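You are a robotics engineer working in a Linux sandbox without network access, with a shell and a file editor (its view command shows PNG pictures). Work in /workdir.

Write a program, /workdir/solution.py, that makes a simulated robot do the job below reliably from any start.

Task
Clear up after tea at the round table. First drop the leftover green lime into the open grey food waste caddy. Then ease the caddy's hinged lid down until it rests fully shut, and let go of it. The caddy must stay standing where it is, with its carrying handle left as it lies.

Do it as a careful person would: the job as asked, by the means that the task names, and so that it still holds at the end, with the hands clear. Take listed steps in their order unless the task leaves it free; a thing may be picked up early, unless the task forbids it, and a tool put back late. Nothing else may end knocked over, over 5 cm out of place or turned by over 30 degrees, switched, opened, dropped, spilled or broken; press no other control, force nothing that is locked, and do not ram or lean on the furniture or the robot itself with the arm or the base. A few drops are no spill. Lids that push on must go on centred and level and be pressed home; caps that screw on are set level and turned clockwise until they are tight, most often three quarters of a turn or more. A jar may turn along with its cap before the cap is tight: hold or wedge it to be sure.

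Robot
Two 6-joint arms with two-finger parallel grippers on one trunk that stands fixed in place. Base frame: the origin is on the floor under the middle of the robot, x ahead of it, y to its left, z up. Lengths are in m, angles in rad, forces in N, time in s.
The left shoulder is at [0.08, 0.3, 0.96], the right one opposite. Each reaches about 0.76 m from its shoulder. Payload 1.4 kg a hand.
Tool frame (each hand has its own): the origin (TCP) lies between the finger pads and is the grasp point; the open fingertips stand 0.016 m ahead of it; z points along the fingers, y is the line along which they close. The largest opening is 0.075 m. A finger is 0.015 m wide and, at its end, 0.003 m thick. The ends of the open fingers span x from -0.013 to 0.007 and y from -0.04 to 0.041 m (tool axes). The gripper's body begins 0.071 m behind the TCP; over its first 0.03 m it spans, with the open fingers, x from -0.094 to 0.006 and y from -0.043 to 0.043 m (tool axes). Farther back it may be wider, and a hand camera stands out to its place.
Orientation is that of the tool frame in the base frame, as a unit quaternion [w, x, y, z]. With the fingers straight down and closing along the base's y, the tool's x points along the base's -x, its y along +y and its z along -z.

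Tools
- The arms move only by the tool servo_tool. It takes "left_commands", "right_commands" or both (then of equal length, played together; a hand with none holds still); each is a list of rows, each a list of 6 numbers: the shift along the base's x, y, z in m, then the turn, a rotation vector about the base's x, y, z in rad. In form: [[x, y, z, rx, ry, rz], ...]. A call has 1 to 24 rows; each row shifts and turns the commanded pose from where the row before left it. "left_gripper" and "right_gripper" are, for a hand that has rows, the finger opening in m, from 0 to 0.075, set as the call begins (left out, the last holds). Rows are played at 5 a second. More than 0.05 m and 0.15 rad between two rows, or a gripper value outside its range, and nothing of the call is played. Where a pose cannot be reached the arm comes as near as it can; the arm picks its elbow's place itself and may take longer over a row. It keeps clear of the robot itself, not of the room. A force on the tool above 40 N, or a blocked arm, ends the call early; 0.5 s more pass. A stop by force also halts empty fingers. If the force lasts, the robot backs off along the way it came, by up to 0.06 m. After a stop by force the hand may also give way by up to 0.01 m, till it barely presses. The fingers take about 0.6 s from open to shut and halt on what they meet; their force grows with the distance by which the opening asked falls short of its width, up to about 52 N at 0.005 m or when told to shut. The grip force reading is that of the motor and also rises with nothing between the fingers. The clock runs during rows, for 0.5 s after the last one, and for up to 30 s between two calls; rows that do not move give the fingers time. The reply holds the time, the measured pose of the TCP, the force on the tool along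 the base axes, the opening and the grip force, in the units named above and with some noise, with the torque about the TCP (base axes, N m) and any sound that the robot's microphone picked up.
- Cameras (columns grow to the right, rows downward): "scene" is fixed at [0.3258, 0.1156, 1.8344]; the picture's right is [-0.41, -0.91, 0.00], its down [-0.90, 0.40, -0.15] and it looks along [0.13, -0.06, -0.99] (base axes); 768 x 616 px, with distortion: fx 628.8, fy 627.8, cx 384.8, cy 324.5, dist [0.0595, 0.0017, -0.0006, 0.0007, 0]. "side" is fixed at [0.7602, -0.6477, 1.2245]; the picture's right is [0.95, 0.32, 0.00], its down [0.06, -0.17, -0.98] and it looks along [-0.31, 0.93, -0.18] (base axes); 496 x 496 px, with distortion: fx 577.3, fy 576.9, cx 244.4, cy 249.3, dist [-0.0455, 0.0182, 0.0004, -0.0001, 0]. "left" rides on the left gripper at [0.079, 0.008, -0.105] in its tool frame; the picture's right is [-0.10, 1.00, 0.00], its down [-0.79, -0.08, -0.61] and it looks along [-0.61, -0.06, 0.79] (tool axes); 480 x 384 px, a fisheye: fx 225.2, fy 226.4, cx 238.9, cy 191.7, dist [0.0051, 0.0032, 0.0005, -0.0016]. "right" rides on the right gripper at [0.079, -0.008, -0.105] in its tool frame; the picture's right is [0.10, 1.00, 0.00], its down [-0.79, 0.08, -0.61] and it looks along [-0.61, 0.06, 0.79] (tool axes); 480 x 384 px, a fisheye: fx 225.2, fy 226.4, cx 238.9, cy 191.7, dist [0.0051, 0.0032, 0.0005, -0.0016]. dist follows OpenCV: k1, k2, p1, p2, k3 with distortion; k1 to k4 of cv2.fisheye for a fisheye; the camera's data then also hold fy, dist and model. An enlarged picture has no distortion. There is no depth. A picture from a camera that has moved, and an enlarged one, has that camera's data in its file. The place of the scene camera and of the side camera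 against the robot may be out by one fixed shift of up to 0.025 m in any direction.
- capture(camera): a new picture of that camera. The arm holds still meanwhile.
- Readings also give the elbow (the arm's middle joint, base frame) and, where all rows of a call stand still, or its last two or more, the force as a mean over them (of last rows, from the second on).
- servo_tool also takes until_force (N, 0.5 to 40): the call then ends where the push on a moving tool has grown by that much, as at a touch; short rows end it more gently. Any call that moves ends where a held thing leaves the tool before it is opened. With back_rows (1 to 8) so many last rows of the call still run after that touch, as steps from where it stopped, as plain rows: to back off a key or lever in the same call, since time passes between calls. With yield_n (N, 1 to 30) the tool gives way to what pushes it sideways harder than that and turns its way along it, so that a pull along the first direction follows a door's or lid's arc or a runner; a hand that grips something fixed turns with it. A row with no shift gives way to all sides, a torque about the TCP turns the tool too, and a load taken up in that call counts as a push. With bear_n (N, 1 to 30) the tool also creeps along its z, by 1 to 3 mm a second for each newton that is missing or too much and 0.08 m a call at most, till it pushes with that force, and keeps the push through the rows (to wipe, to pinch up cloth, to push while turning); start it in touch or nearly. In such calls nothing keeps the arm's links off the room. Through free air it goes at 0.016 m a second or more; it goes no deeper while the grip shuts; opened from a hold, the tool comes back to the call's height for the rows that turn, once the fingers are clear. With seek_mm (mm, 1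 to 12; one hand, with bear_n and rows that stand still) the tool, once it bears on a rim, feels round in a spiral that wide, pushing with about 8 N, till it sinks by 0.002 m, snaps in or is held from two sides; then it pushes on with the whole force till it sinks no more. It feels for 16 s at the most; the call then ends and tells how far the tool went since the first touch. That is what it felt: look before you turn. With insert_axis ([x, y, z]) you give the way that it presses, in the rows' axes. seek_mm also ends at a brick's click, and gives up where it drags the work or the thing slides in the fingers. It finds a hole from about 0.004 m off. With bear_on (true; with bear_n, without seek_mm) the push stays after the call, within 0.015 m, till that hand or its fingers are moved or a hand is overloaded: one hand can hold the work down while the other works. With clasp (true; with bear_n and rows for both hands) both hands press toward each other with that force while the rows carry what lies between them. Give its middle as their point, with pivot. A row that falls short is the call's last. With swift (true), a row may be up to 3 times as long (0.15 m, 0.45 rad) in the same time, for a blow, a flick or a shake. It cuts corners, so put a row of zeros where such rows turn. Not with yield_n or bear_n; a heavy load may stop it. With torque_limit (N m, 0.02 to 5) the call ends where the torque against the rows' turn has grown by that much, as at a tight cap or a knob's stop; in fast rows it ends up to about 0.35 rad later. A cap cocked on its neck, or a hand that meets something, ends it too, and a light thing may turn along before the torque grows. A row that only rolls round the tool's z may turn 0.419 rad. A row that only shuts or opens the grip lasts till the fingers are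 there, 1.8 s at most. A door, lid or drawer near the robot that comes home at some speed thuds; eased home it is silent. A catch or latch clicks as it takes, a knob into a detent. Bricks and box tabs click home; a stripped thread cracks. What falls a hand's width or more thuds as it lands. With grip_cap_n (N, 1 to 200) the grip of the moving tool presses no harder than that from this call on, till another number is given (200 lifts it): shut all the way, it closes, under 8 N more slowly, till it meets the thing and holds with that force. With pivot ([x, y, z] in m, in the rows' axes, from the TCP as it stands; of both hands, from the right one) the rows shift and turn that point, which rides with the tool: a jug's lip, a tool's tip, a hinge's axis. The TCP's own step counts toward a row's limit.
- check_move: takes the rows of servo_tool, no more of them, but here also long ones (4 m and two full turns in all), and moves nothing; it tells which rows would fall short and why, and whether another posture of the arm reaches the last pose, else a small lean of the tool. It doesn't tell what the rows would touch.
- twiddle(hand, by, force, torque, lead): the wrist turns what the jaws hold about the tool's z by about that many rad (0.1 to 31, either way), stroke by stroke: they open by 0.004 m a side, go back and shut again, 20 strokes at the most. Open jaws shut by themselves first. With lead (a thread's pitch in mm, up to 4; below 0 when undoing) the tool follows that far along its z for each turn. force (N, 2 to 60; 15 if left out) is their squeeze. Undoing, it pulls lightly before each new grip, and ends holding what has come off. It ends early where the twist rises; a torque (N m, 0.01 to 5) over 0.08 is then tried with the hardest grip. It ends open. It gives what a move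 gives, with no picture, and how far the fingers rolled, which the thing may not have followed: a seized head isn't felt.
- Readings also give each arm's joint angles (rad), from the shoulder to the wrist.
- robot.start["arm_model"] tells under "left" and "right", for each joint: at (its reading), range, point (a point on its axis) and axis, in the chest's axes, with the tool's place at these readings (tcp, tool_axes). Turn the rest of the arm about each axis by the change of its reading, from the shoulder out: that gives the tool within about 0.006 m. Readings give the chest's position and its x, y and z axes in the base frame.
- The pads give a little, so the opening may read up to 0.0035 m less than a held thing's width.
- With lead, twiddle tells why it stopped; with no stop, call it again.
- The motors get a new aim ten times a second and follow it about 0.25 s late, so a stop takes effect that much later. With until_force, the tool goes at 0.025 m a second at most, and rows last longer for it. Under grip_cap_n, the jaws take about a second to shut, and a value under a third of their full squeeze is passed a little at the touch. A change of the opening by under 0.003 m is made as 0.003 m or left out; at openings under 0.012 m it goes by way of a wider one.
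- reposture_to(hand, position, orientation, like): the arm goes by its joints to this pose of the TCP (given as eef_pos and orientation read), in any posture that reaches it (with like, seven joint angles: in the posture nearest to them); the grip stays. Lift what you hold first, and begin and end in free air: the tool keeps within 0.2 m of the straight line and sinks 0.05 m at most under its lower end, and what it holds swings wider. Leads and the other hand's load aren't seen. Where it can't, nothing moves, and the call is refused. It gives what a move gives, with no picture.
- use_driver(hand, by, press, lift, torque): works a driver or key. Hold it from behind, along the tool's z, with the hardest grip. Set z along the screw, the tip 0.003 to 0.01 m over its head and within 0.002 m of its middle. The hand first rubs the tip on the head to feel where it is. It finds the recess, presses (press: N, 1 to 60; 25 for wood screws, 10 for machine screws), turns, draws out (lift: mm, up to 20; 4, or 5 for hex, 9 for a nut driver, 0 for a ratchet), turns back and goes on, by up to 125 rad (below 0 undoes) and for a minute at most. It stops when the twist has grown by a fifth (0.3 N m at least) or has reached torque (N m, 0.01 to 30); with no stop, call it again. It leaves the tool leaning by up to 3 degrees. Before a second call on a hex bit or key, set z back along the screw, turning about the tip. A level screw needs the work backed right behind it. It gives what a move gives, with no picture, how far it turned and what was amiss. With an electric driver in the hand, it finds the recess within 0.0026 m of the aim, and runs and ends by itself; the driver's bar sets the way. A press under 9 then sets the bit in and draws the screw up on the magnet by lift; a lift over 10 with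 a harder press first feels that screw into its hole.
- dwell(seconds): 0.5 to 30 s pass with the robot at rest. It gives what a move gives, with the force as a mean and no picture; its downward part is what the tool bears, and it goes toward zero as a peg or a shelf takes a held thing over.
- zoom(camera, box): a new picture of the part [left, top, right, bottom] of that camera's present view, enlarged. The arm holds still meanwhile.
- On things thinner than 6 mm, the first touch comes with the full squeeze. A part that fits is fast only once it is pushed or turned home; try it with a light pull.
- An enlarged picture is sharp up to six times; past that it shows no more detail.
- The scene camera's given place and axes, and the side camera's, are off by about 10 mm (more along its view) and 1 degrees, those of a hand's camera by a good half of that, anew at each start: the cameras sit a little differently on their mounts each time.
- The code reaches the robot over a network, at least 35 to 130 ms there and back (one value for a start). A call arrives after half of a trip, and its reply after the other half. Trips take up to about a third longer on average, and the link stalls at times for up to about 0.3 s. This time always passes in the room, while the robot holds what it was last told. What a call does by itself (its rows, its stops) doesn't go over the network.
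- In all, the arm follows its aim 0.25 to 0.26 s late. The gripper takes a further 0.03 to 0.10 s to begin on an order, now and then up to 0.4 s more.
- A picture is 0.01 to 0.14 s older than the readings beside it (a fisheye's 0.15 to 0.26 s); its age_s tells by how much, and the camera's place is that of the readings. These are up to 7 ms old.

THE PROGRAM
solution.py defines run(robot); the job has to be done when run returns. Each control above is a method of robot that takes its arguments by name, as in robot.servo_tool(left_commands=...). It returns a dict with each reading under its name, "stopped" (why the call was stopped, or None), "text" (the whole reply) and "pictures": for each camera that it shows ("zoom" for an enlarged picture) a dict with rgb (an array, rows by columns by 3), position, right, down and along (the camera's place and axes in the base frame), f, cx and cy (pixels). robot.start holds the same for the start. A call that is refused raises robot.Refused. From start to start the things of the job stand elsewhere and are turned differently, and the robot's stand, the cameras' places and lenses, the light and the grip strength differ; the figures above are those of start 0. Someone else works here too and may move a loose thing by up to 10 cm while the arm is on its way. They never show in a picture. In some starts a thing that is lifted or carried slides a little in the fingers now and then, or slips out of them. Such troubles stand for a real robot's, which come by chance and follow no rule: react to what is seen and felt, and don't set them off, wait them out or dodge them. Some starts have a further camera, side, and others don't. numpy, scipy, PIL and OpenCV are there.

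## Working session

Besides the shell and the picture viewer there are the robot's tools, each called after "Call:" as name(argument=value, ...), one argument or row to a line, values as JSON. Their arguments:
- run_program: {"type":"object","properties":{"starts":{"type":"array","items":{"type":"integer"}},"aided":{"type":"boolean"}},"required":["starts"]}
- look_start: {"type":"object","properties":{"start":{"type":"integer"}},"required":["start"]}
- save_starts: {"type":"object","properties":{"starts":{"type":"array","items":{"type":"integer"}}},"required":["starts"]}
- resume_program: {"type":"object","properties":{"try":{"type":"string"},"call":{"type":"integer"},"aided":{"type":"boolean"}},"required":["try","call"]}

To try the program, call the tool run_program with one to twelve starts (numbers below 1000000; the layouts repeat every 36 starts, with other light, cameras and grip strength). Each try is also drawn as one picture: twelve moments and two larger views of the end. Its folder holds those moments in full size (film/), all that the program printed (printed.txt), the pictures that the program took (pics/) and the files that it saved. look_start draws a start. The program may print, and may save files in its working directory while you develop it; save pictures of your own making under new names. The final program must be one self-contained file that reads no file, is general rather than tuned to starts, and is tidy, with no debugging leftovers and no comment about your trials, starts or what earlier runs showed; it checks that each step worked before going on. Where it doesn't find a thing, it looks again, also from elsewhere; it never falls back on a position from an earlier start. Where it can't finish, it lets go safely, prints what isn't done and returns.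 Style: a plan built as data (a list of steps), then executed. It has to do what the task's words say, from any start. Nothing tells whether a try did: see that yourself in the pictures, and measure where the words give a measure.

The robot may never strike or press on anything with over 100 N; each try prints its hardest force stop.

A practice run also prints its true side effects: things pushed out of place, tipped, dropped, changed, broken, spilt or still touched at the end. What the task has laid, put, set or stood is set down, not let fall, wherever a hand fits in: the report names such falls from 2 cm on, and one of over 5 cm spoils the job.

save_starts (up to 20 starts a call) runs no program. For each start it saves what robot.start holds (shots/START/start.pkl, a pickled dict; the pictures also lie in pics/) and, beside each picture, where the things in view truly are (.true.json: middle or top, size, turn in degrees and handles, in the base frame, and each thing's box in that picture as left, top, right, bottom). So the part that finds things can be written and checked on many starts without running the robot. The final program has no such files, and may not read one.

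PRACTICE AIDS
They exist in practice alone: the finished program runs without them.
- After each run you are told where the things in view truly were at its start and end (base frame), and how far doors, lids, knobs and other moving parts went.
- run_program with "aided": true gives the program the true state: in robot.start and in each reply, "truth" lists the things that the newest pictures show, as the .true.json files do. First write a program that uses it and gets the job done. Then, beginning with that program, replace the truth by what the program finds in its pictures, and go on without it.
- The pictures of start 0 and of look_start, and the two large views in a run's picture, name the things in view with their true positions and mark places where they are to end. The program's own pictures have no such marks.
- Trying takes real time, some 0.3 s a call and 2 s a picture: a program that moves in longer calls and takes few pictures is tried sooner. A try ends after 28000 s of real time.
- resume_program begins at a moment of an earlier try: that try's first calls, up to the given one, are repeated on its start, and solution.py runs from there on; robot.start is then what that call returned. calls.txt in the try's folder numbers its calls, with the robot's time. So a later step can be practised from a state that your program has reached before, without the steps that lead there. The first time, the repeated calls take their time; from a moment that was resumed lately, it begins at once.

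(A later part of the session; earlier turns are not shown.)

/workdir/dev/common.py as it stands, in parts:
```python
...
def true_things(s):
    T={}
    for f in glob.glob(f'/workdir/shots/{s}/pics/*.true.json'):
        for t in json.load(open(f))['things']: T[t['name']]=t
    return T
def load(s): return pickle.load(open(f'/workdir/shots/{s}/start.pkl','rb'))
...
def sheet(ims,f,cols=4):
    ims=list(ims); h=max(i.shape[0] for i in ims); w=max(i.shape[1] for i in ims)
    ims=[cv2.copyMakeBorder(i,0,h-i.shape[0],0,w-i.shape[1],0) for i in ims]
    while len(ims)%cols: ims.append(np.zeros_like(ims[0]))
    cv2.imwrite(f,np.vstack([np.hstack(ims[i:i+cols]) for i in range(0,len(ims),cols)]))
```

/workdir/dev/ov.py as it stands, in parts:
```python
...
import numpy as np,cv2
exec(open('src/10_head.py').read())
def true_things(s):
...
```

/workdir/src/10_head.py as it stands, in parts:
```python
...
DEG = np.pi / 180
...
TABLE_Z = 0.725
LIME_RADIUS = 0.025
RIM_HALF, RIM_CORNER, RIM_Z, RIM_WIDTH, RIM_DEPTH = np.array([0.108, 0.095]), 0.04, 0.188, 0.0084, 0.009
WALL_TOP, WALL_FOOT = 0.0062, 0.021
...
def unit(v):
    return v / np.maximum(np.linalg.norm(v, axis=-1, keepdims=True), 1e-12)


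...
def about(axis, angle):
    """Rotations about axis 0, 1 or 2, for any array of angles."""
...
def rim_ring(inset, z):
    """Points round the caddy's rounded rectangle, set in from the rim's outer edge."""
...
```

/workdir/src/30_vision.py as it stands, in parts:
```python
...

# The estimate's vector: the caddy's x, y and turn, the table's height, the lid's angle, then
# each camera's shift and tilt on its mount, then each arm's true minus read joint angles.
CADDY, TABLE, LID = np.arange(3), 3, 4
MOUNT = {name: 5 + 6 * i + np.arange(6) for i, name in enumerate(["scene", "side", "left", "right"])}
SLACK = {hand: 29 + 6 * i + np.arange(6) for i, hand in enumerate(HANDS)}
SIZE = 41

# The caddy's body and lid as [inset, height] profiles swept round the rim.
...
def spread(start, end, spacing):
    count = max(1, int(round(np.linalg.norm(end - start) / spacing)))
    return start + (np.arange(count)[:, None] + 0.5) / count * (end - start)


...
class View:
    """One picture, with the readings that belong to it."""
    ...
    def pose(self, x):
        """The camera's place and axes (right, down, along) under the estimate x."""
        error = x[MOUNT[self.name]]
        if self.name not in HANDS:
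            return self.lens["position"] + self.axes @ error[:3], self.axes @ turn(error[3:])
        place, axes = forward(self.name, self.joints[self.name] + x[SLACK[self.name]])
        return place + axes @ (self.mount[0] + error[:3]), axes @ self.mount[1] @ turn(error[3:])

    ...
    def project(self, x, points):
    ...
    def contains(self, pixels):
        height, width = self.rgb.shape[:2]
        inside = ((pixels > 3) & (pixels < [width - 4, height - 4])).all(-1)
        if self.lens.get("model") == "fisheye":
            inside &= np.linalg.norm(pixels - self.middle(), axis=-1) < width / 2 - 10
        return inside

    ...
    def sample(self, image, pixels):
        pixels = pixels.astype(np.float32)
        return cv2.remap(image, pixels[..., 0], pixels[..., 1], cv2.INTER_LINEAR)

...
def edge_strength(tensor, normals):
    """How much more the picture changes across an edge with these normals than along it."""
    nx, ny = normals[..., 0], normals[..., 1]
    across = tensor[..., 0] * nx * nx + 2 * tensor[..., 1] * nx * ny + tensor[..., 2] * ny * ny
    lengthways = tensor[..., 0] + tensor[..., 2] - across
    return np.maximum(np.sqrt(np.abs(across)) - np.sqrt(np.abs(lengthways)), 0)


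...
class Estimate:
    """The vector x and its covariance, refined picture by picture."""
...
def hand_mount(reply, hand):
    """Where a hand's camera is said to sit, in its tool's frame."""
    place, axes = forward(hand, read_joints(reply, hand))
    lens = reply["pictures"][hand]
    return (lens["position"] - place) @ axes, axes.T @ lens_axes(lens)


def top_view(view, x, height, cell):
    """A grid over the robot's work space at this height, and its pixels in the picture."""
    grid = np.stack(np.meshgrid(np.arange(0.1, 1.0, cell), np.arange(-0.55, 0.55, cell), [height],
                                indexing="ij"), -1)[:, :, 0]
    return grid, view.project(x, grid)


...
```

View /workdir/runs/006_start0/film.png

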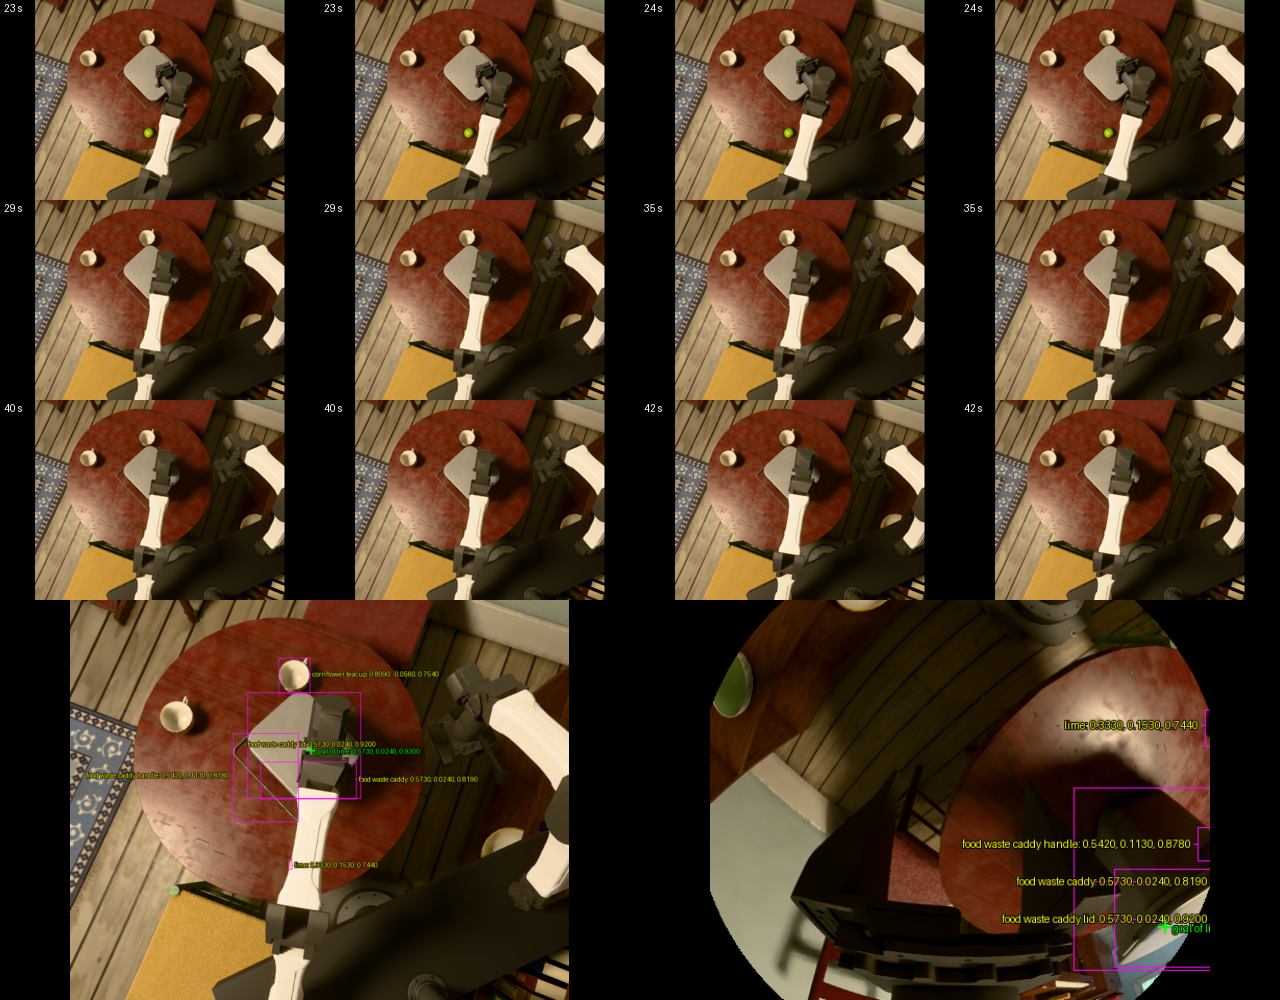

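```bash
cd /workdir; python - <<'E'
exec(open('/workdir/dev/common.py').read())
ims=[]
for s in (0,16,25,32):
    d=load(s)
    for c in ('scene','side'):
        im=(255*(d['pictures'][c]['rgb'][...,::-1]/255.)**0.7).astype('u1'); k=440/im.shape[0]
        ims.append(cv2.resize(im,None,fx=k,fy=k,interpolation=cv2.INTER_AREA))
sheet(ims,'dev/a.png',4)
E
```

```text
(no output)
```

View /workdir/dev/a.png

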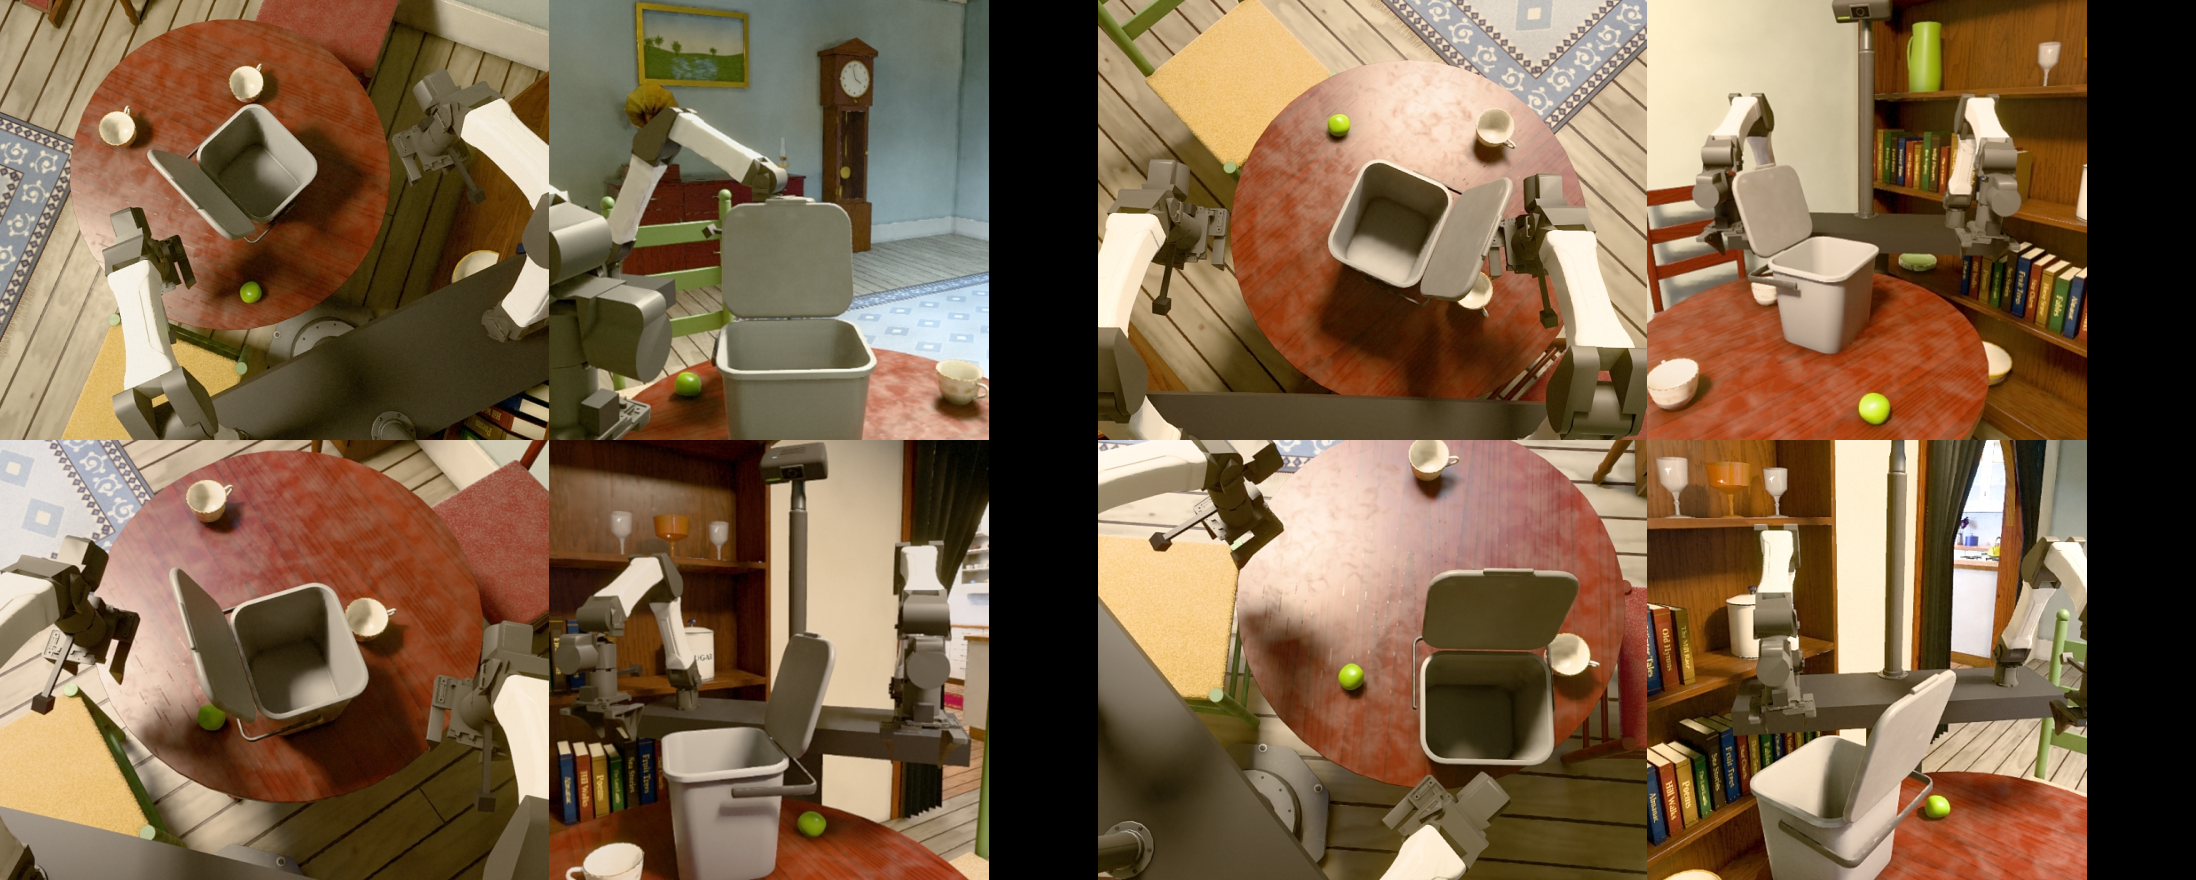

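```bash
cd /workdir; timeout 300 python - <<'E'
exec(open('/workdir/dev/common.py').read())
rows=[];crops=[]
for s in range(36):
    d=load(s)
    for f in glob.glob(f'shots/{s}/pics/*.true.json'):
        cam=f.split('_')[-1].split('.')[0]
        for t in json.load(open(f))['things']:
            if t['name']=='lime':
                l,tp,r,b=t['box']; im=d['pictures'][cam]['rgb']; cx,cy=(l+r)//2,(tp+b)//2; k=max(2,(r-l)//5)
                p=im[max(cy-k,0):cy+k+1,max(cx-k,0):cx+k+1].reshape(-1,3).astype(float)
                if len(p)==0: continue
                m=np.median(p,0); rows.append((s,cam,*m,m[1]/m[0],m[2]/m[1],r-l))
                c=cv2.copyMakeBorder(im,30,30,30,30,0)[cy:cy+60,cx:cx+60,::-1]
                if c.shape[:2]==(60,60): crops.append(cv2.putText(cv2.resize(c,(120,120)),f'{s}{cam[:2]}',(2,12),0,0.45,(255,255,255)))
for cam in ('scene','side','left','right'):
    A=np.array([r[2:] for r in rows if r[1]==cam]); print(cam,len(A)); print(np.percentile(A,[0,10,50,90,100],axis=0))
sheet(crops,'dev/a.png',16)
E
```

```text
Traceback (most recent call last):
  File "<stdin>", line 9, in <module>
KeyError: 'box'
```

View /workdir/dev/a.png

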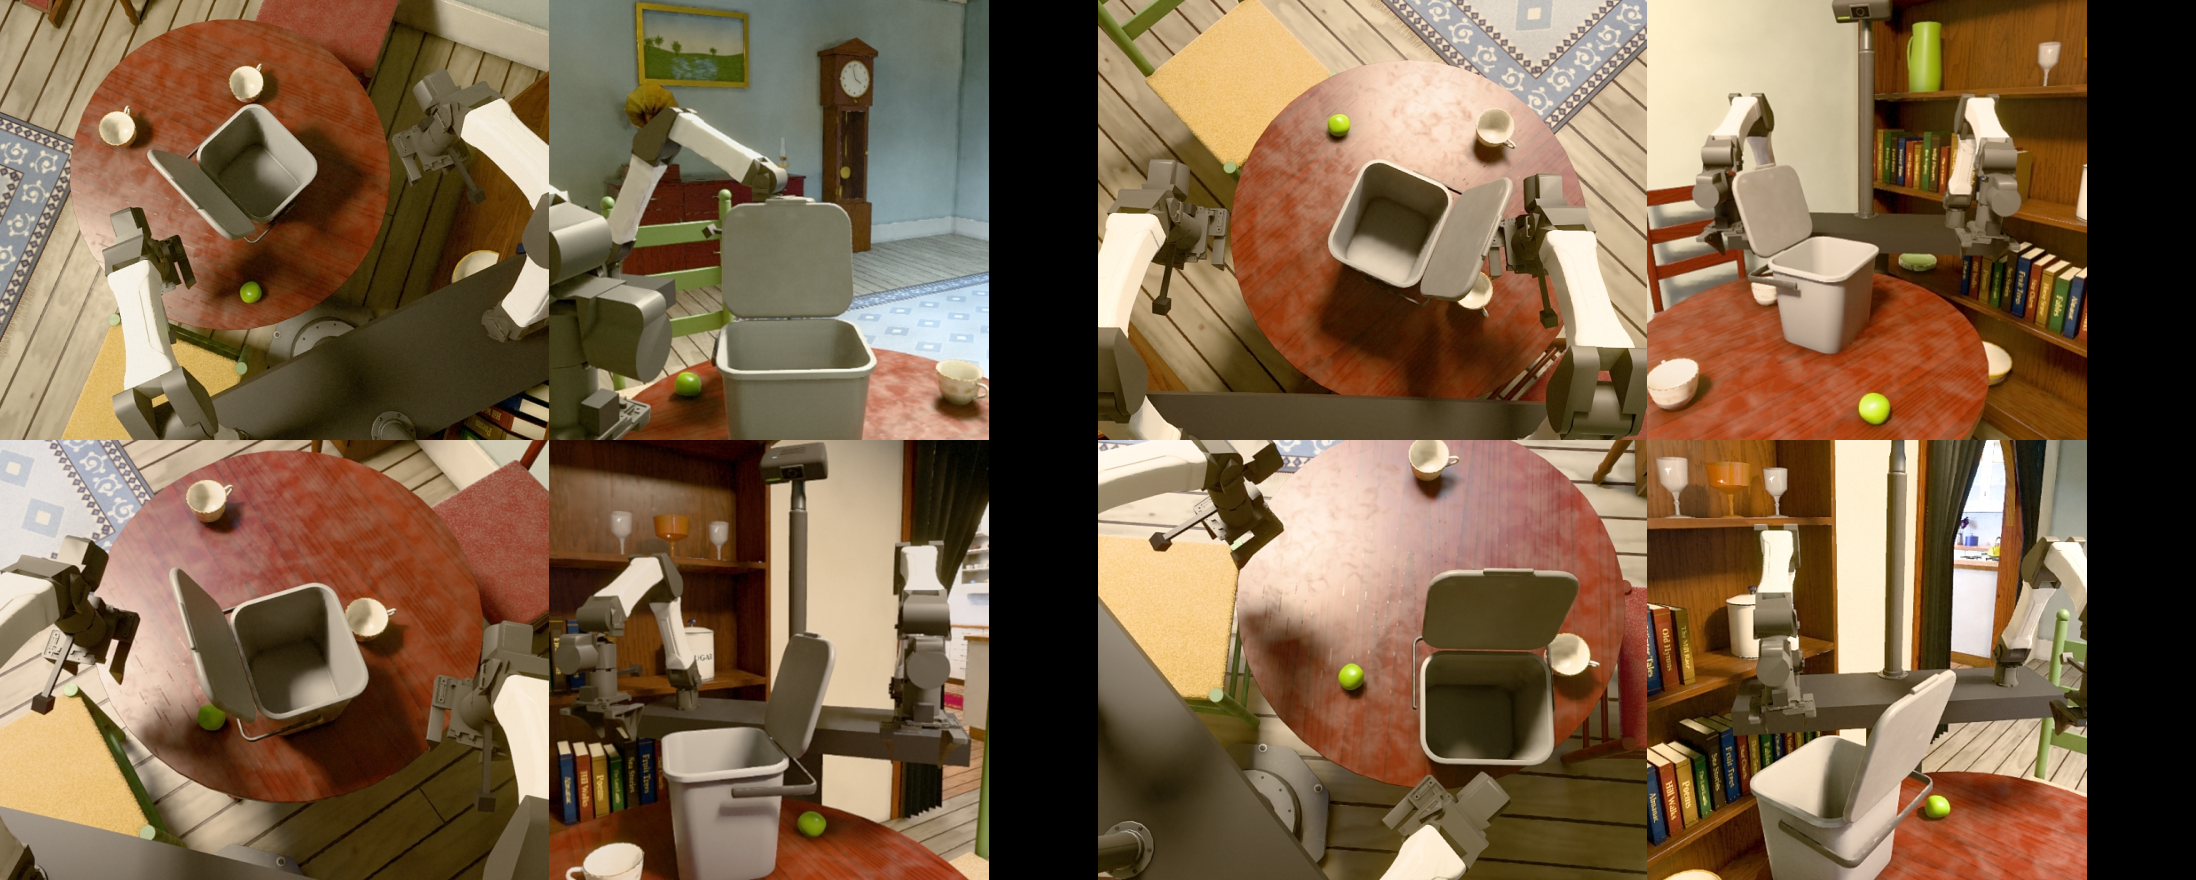

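```bash
cd /workdir; python - <<'E'
s=open('src/30_vision.py').read()
s=s.replace('''# The estimate's vector: the caddy's x, y and turn, the table's height, the lid's angle, then
# each camera's shift and tilt on its mount, then each arm's true minus read joint angles.
CADDY, TABLE, LID = np.arange(3), 3, 4
MOUNT = {name: 5 + 6 * i + np.arange(6) for i, name in enumerate(["scene", "side", "left", "right"])}
SLACK = {hand: 29 + 6 * i + np.arange(6) for i, hand in enumerate(HANDS)}
SIZE = 41
''','''# The estimate's vector: the caddy's x, y and turn, the table's height, the lid's angle, the lime's
# middle, each camera's shift and tilt on its mount, and each arm's true minus read joint angles.
CADDY, TABLE, LID, LIME = np.arange(3), 3, 4, np.arange(5, 8)
MOUNT = {name: 8 + 6 * i + np.arange(6) for i, name in enumerate(["scene", "side", "left", "right"])}
SLACK = {hand: 32 + 6 * i + np.arange(6) for i, hand in enumerate(HANDS)}
SIZE = 44
''')
s+='''

def green_balls(view, x):
    """Round lime-green patches: each one's pixel, its angular radius, and how much of a disc it fills."""
    red, green, blue = np.moveaxis(view.rgb, 2, 0)
    mask = np.uint8((green > 0.95 * red) & (blue < 0.62 * green - 6))
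    mask = cv2.morphologyEx(mask, cv2.MORPH_OPEN, cv2.getStructuringElement(cv2.MORPH_ELLIPSE, (5, 5)))
    found = []
    for contour in cv2.findContours(mask, cv2.RETR_EXTERNAL, cv2.CHAIN_APPROX_NONE)[0]:
        patch = cv2.drawContours(np.zeros_like(mask), [contour], 0, 1, -1) > 0
        if patch.sum() < 60 or np.median(blue[patch] / (green[patch] + 1)) > 0.4:
            continue
        rays = view.rays(x, contour[:, 0].astype(float))
        sight = unit(rays.mean(0))
        across = np.linalg.svd(sight[None])[2][1:]
        flat = np.float32(1000 * rays @ across.T)
        middle, outer = cv2.minEnclosingCircle(flat)
        filled = cv2.contourArea(flat) / (np.pi * outer ** 2)
        pixel = view.project(x, view.pose(x)[0] + sight + np.array(middle) @ across / 1000)
        found.append((pixel, outer / 1000 * max(filled, 0.8) ** 0.5, filled))
    return [ball for ball in found if ball[2] > 0.35]
'''
open('src/30_vision.py','w').write(s)
E
cat > dev/t_lime.py <<'E'
exec(open('/workdir/dev/common.py').read())
R={};crops=[]
for s in range(36):
    d=load(s); L=np.array(true_things(s)['lime']['centre'])+[0,0,0.003]
    for cam in d['pictures']:
        E=Estimate(); v=View(cam,d,hand_mount(d,cam) if cam in HANDS else None); eye=v.pose(E.x)[0]
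        u=v.project(E.x,L); hit=False
        for pix,a,f in green_balls(v,E.x):
            ray=v.rays(E.x,pix); t=(0.747-eye[2])/ray[2]; P=eye+t*ray
            if np.linalg.norm(pix-u)<35: R.setdefault(cam,[]).append((a*np.linalg.norm(L-eye)*1000,f,np.linalg.norm(P-L)*1000)); hit=True
            elif t>0 and 0.012<a*t<0.04: print('false',s,cam,P,round(a*t,4),round(f,2))
        if not hit and v.contains(u):
            c=cv2.copyMakeBorder(v.lens['rgb'],50,50,50,50,0)[int(u[1]):int(u[1])+100,int(u[0]):int(u[0])+100,::-1]
            crops.append(cv2.putText(cv2.resize(c,(150,150)),f'{s}{cam[:2]}',(2,12),0,0.45,(255,255,255)))
for c in R: print(c,len(R[c])); print(np.percentile(R[c],[0,10,50,90,100],axis=0).T)
sheet(crops,'dev/a.png',10)
E
timeout 300 python dev/t_lime.py
```

```text
false 0 scene [0.231 0.244 0.747] 0.0189 0.37
false 0 right [ 0.336 -0.621  0.747] 0.0365 0.52
false 0 side [0.204 0.122 0.747] 0.0146 0.57
false 1 right [ 0.35  -0.646  0.747] 0.0329 0.51
false 1 side [ 0.342 -0.453  0.747] 0.0207 0.42
false 1 side [ 0.088 -0.356  0.747] 0.0168 0.69
false 2 right [ 0.366 -0.662  0.747] 0.0296 0.42
false 3 side [ 0.162 -0.36   0.747] 0.0278 0.4
false 4 right [ 0.362 -0.648  0.747] 0.0311 0.46
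false 4 side [ 0.108 -0.058  0.747] 0.0191 0.54
false 4 side [ 0.205 -0.43   0.747] 0.024 0.59
false 5 right [ 0.311 -0.606  0.747] 0.0257 0.39
false 5 side [ 0.211 -0.177  0.747] 0.0247 0.43
false 6 right [ 0.324 -0.61   0.747] 0.0277 0.48
false 6 side [ 0.233 -0.26   0.747] 0.0239 0.39
false 6 side [ 0.107 -0.303  0.747] 0.0231 0.43
false 7 side [-0.409  0.656  0.747] 0.02 0.48
false 7 side [-0.742  0.813  0.747] 0.0393 0.55
false 8 scene [-0.173 -0.212  0.747] 0.018 0.58
false 8 scene [ 0.142 -0.41   0.747] 0.018 0.43
false 8 right [ 0.343 -0.637  0.747] 0.0298 0.43
false 8 left [ 0.949 -0.028  0.747] 0.0178 0.36
false 8 left [ 0.883 -0.03   0.747] 0.0161 0.39
false 8 side [ 0.111 -0.053  0.747] 0.02 0.36
false 9 scene [ 0.046 -0.481  0.747] 0.012 0.44
false 9 scene [0.156 0.708 0.747] 0.0138 0.38
false 9 right [ 0.317 -0.61   0.747] 0.0255 0.48
false 10 right [ 0.345 -0.653  0.747] 0.031 0.45
false 11 right [ 0.327 -0.631  0.747] 0.0251 0.44
false 11 side [ 0.229 -0.323  0.747] 0.024 0.42
false 11 side [ 0.112 -0.35   0.747] 0.0233 0.37
false 12 scene [0.22  0.55  0.747] 0.0194 0.53
false 12 scene [0.098 0.829 0.747] 0.0138 0.4
false 12 right [ 0.341 -0.64   0.747] 0.0284 0.49
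false 13 right [ 0.334 -0.636  0.747] 0.0314 0.48
false 14 right [ 0.32  -0.609  0.747] 0.0264 0.36
false 14 side [0.137 0.039 0.747] 0.0224 0.4
false 14 side [0.037 0.822 0.747] 0.0299 0.55
false 15 right [ 0.305 -0.616  0.747] 0.0175 0.37
false 15 side [ 0.228 -0.242  0.747] 0.0171 0.51
false 16 side [0.136 0.416 0.747] 0.0185 0.5
false 18 right [ 0.296 -0.602  0.747] 0.0173 0.4
false 19 scene [0.159 0.172 0.747] 0.0145 0.46
false 20 right [ 0.356 -0.672  0.747] 0.0297 0.42
false 20 side [ 0.112 -0.031  0.747] 0.0171 0.41
false 21 right [ 0.983 -0.689  0.747] 0.0274 0.44
false 21 right [ 0.331 -0.649  0.747] 0.0224 0.46
false 21 side [-0.275  0.764  0.747] 0.0204 0.61
false 22 right [ 0.324 -0.609  0.747] 0.0303 0.47
false 23 right [ 0.315 -0.6    0.747] 0.0264 0.42
false 24 side [ 0.5   -0.515  0.747] 0.0392 0.51
false 27 right [ 0.319 -0.618  0.747] 0.0301 0.5
false 27 side [0.356 0.568 0.747] 0.0123 0.61
false 27 side [ 0.137 -0.353  0.747] 0.0177 0.53
false 27 side [ 0.274 -2.389  0.747] 0.0333 0.68
false 28 right [ 0.34  -0.62   0.747] 0.0321 0.54
false 28 side [ 0.173 -0.102  0.747] 0.0346 0.39
false 29 scene [-0.191 -0.2    0.747] 0.0294 0.35
false 29 right [ 0.322 -0.638  0.747] 0.0217 0.36
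false 29 side [ 0.25  -0.363  0.747] 0.0222 0.38
false 30 scene [ 0.175 -0.363  0.747] 0.0136 0.5
false 30 scene [-0.148 -0.147  0.747] 0.0178 0.6
false 30 scene [ 0.08  -0.774  0.747] 0.034 0.49
false 30 right [ 0.319 -0.624  0.747] 0.0235 0.35
false 30 side [ 0.117 -2.185  0.747] 0.0262 0.74
false 30 side [ 0.396 -2.553  0.747] 0.0299 0.68
false 30 side [-0.257 -2.638  0.747] 0.0335 0.56
false 31 right [ 0.352 -0.648  0.747] 0.0317 0.44
false 32 side [ 0.191 -0.349  0.747] 0.0147 0.4
false 32 side [ 0.101 -0.358  0.747] 0.0212 0.52
false 33 right [ 0.353 -0.657  0.747] 0.0307 0.48
false 34 scene [0.166 0.943 0.747] 0.0255 0.42
false 34 side [0.29  0.608 0.747] 0.0296 0.37
false 34 side [-0.291  0.818  0.747] 0.0214 0.69
false 35 right [ 0.33  -0.601  0.747] 0.0313 0.52
false 35 side [ 0.139 -0.107  0.747] 0.0214 0.57
false 35 side [ 0.137 -0.367  0.747] 0.0185 0.65
scene 36
[[21.695 22.959 23.846 24.719 25.02 ]
 [ 0.694  0.829  0.871  0.903  0.907]
 [ 3.275  7.789 21.544 35.707 42.55 ]]
left 34
[[21.284 22.067 23.341 24.316 24.847]
 [ 0.8    0.831  0.873  0.9    0.911]
 [ 1.164  9.756 19.104 34.896 44.125]]
side 36
[[12.548 20.752 22.159 23.42  24.214]
 [ 0.5    0.701  0.827  0.861  0.885]
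 [ 3.298  8.234 16.888 37.425 72.691]]
right 29
[[18.192 18.839 20.229 21.64  23.814]
 [ 0.451  0.57   0.703  0.769  0.798]
 [ 6.103  9.134 26.67  53.185 69.753]]
```

View /workdir/dev/a.png

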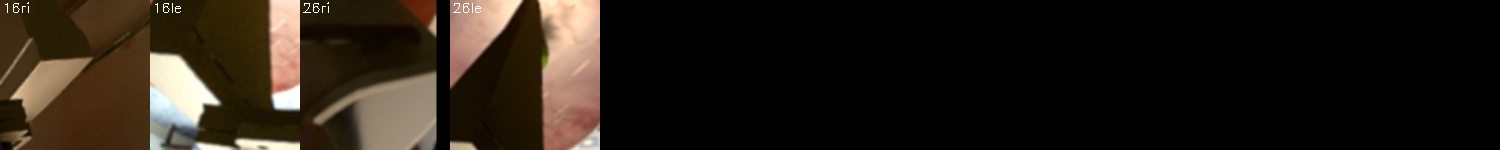

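```bash
cd /workdir; python - <<'E'
s=open('src/30_vision.py').read()
a=s.index("def top_view("); b=s.index("def green_balls")
s=s[:a]+'''class TopView:
    """The edges that an overhead picture shows, laid on a level grid at some height."""

    CELL, BORDER = 0.003, 60

    def __init__(self, view, x, height):
        self.grid = np.stack(np.meshgrid(np.arange(0.1, 1.0, self.CELL), np.arange(-0.55, 0.55, self.CELL),
                                         [height], indexing="ij"), -1)[:, :, 0]
        pixels = view.project(x, self.grid)
        steps = unit(np.array([np.gradient(pixels, axis=i) for i in (0, 1)]))
        self.rgb, tensor, self.maps = view.sample(view.rgb, pixels), view.sample(view.tensor, pixels), []
        for angle in np.arange(12) * np.pi / 12:
            strength = edge_strength(tensor, unit(np.cos(angle) * steps[0] + np.sin(angle) * steps[1]))
            self.maps.append(np.pad(cv2.GaussianBlur(np.float32(strength / (strength + 0.04)), (0, 0), 1.3),
                                    self.BORDER))

    def score(self, rings):
        """How well closed lines of points match, with their origin at each place of the grid."""
        edges = [(point, end - start) for ring in rings for start, end in zip(ring, np.roll(ring, -1, 0))
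                 for point in spread(start, end, 0.014)]
        total = np.zeros(self.grid.shape[:2], np.float32)
        for point, along in edges:
            i, j = self.BORDER + np.round(point[:2] / self.CELL).astype(int)
            across = int(round(np.arctan2(along[1], along[0]) / (np.pi / 12) + 6)) % 12
            total += self.maps[across][i:i + total.shape[0], j:j + total.shape[1]]
        return total / len(edges)


def rim_candidates(view, x, count=5):
    """Poses of the caddy, both ways round, at which an overhead picture shows something like its rim."""
    top, yaws, found = TopView(view, x, x[TABLE] + RIM_Z), np.arange(0, np.pi, 5 * DEG), []
    scores = np.array([top.score([rim_ring(inset, 0) @ about(2, -yaw) for inset in (0.0, RIM_WIDTH)]) for yaw in yaws])
    for _ in range(count):
        k, i, j = np.unravel_index(scores.argmax(), scores.shape)
        scores[(k + np.arange(-4, 5)) % len(yaws), max(i - 6, 0):i + 7, max(j - 6, 0):j + 7] = 0
        found += [[*top.grid[i, j, :2], yaws[k] + flip] for flip in (0, -np.pi)]
    return found


def find_cups(view, x):
    """The places of the pale round rims that an overhead picture shows at a teacup's height."""
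    top, found = TopView(view, x, x[TABLE] + CUP_HEIGHT), []
    scores = top.score([about(2, np.arange(24) * np.pi / 12)[:, :, 0] * CUP_RADIUS])
    red, green, _ = np.moveaxis(cv2.blur(top.rgb, (15, 15)), 2, 0)
    scores *= (green > 0.7 * red) & (green > 80)
    for _ in range(4):
        i, j = np.unravel_index(scores.argmax(), scores.shape)
        if scores[i, j] > 0.3:
            found.append(np.append(top.grid[i, j, :2], scores[i, j]))
        scores[max(i - 20, 0):i + 21, max(j - 20, 0):j + 21] = 0
    return found


'''+s[b:]
s=s.replace("(blue < 0.62 * green - 6))","(blue < 0.62 * green) & (2 * green - red - blue > 30))")
open('src/30_vision.py','w').write(s)
s=open('src/10_head.py').read()
s=s.replace("LIME_RADIUS = 0.025\n","LIME_RADIUS, LIME_Z = 0.024, 0.022\nCUP_RADIUS, CUP_HEIGHT = 0.041, 0.059\n")
open('src/10_head.py','w').write(s)
E
cat > dev/t_cups.py <<'E'
exec(open('/workdir/dev/common.py').read())
ims=[]
for s in range(36):
    d=load(s); E=Estimate(); v=View('scene',d); c=find_cups(v,E.x)
    im=v.lens['rgb'][...,::-1].copy()
    for p in c:
        u=v.project(E.x,np.r_[p[:2],0.784]).astype(int); cv2.circle(im,tuple(u),34,(0,255,0),3); cv2.putText(im,'%.2f'%p[2],tuple(u+[20,-20]),0,1.2,(255,255,0),3)
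    ims.append(cv2.resize(im,(300,240),interpolation=cv2.INTER_AREA))
sheet(ims,'dev/a.png',6)
E
timeout 300 python dev/t_cups.py
```

```text
(no output)
```

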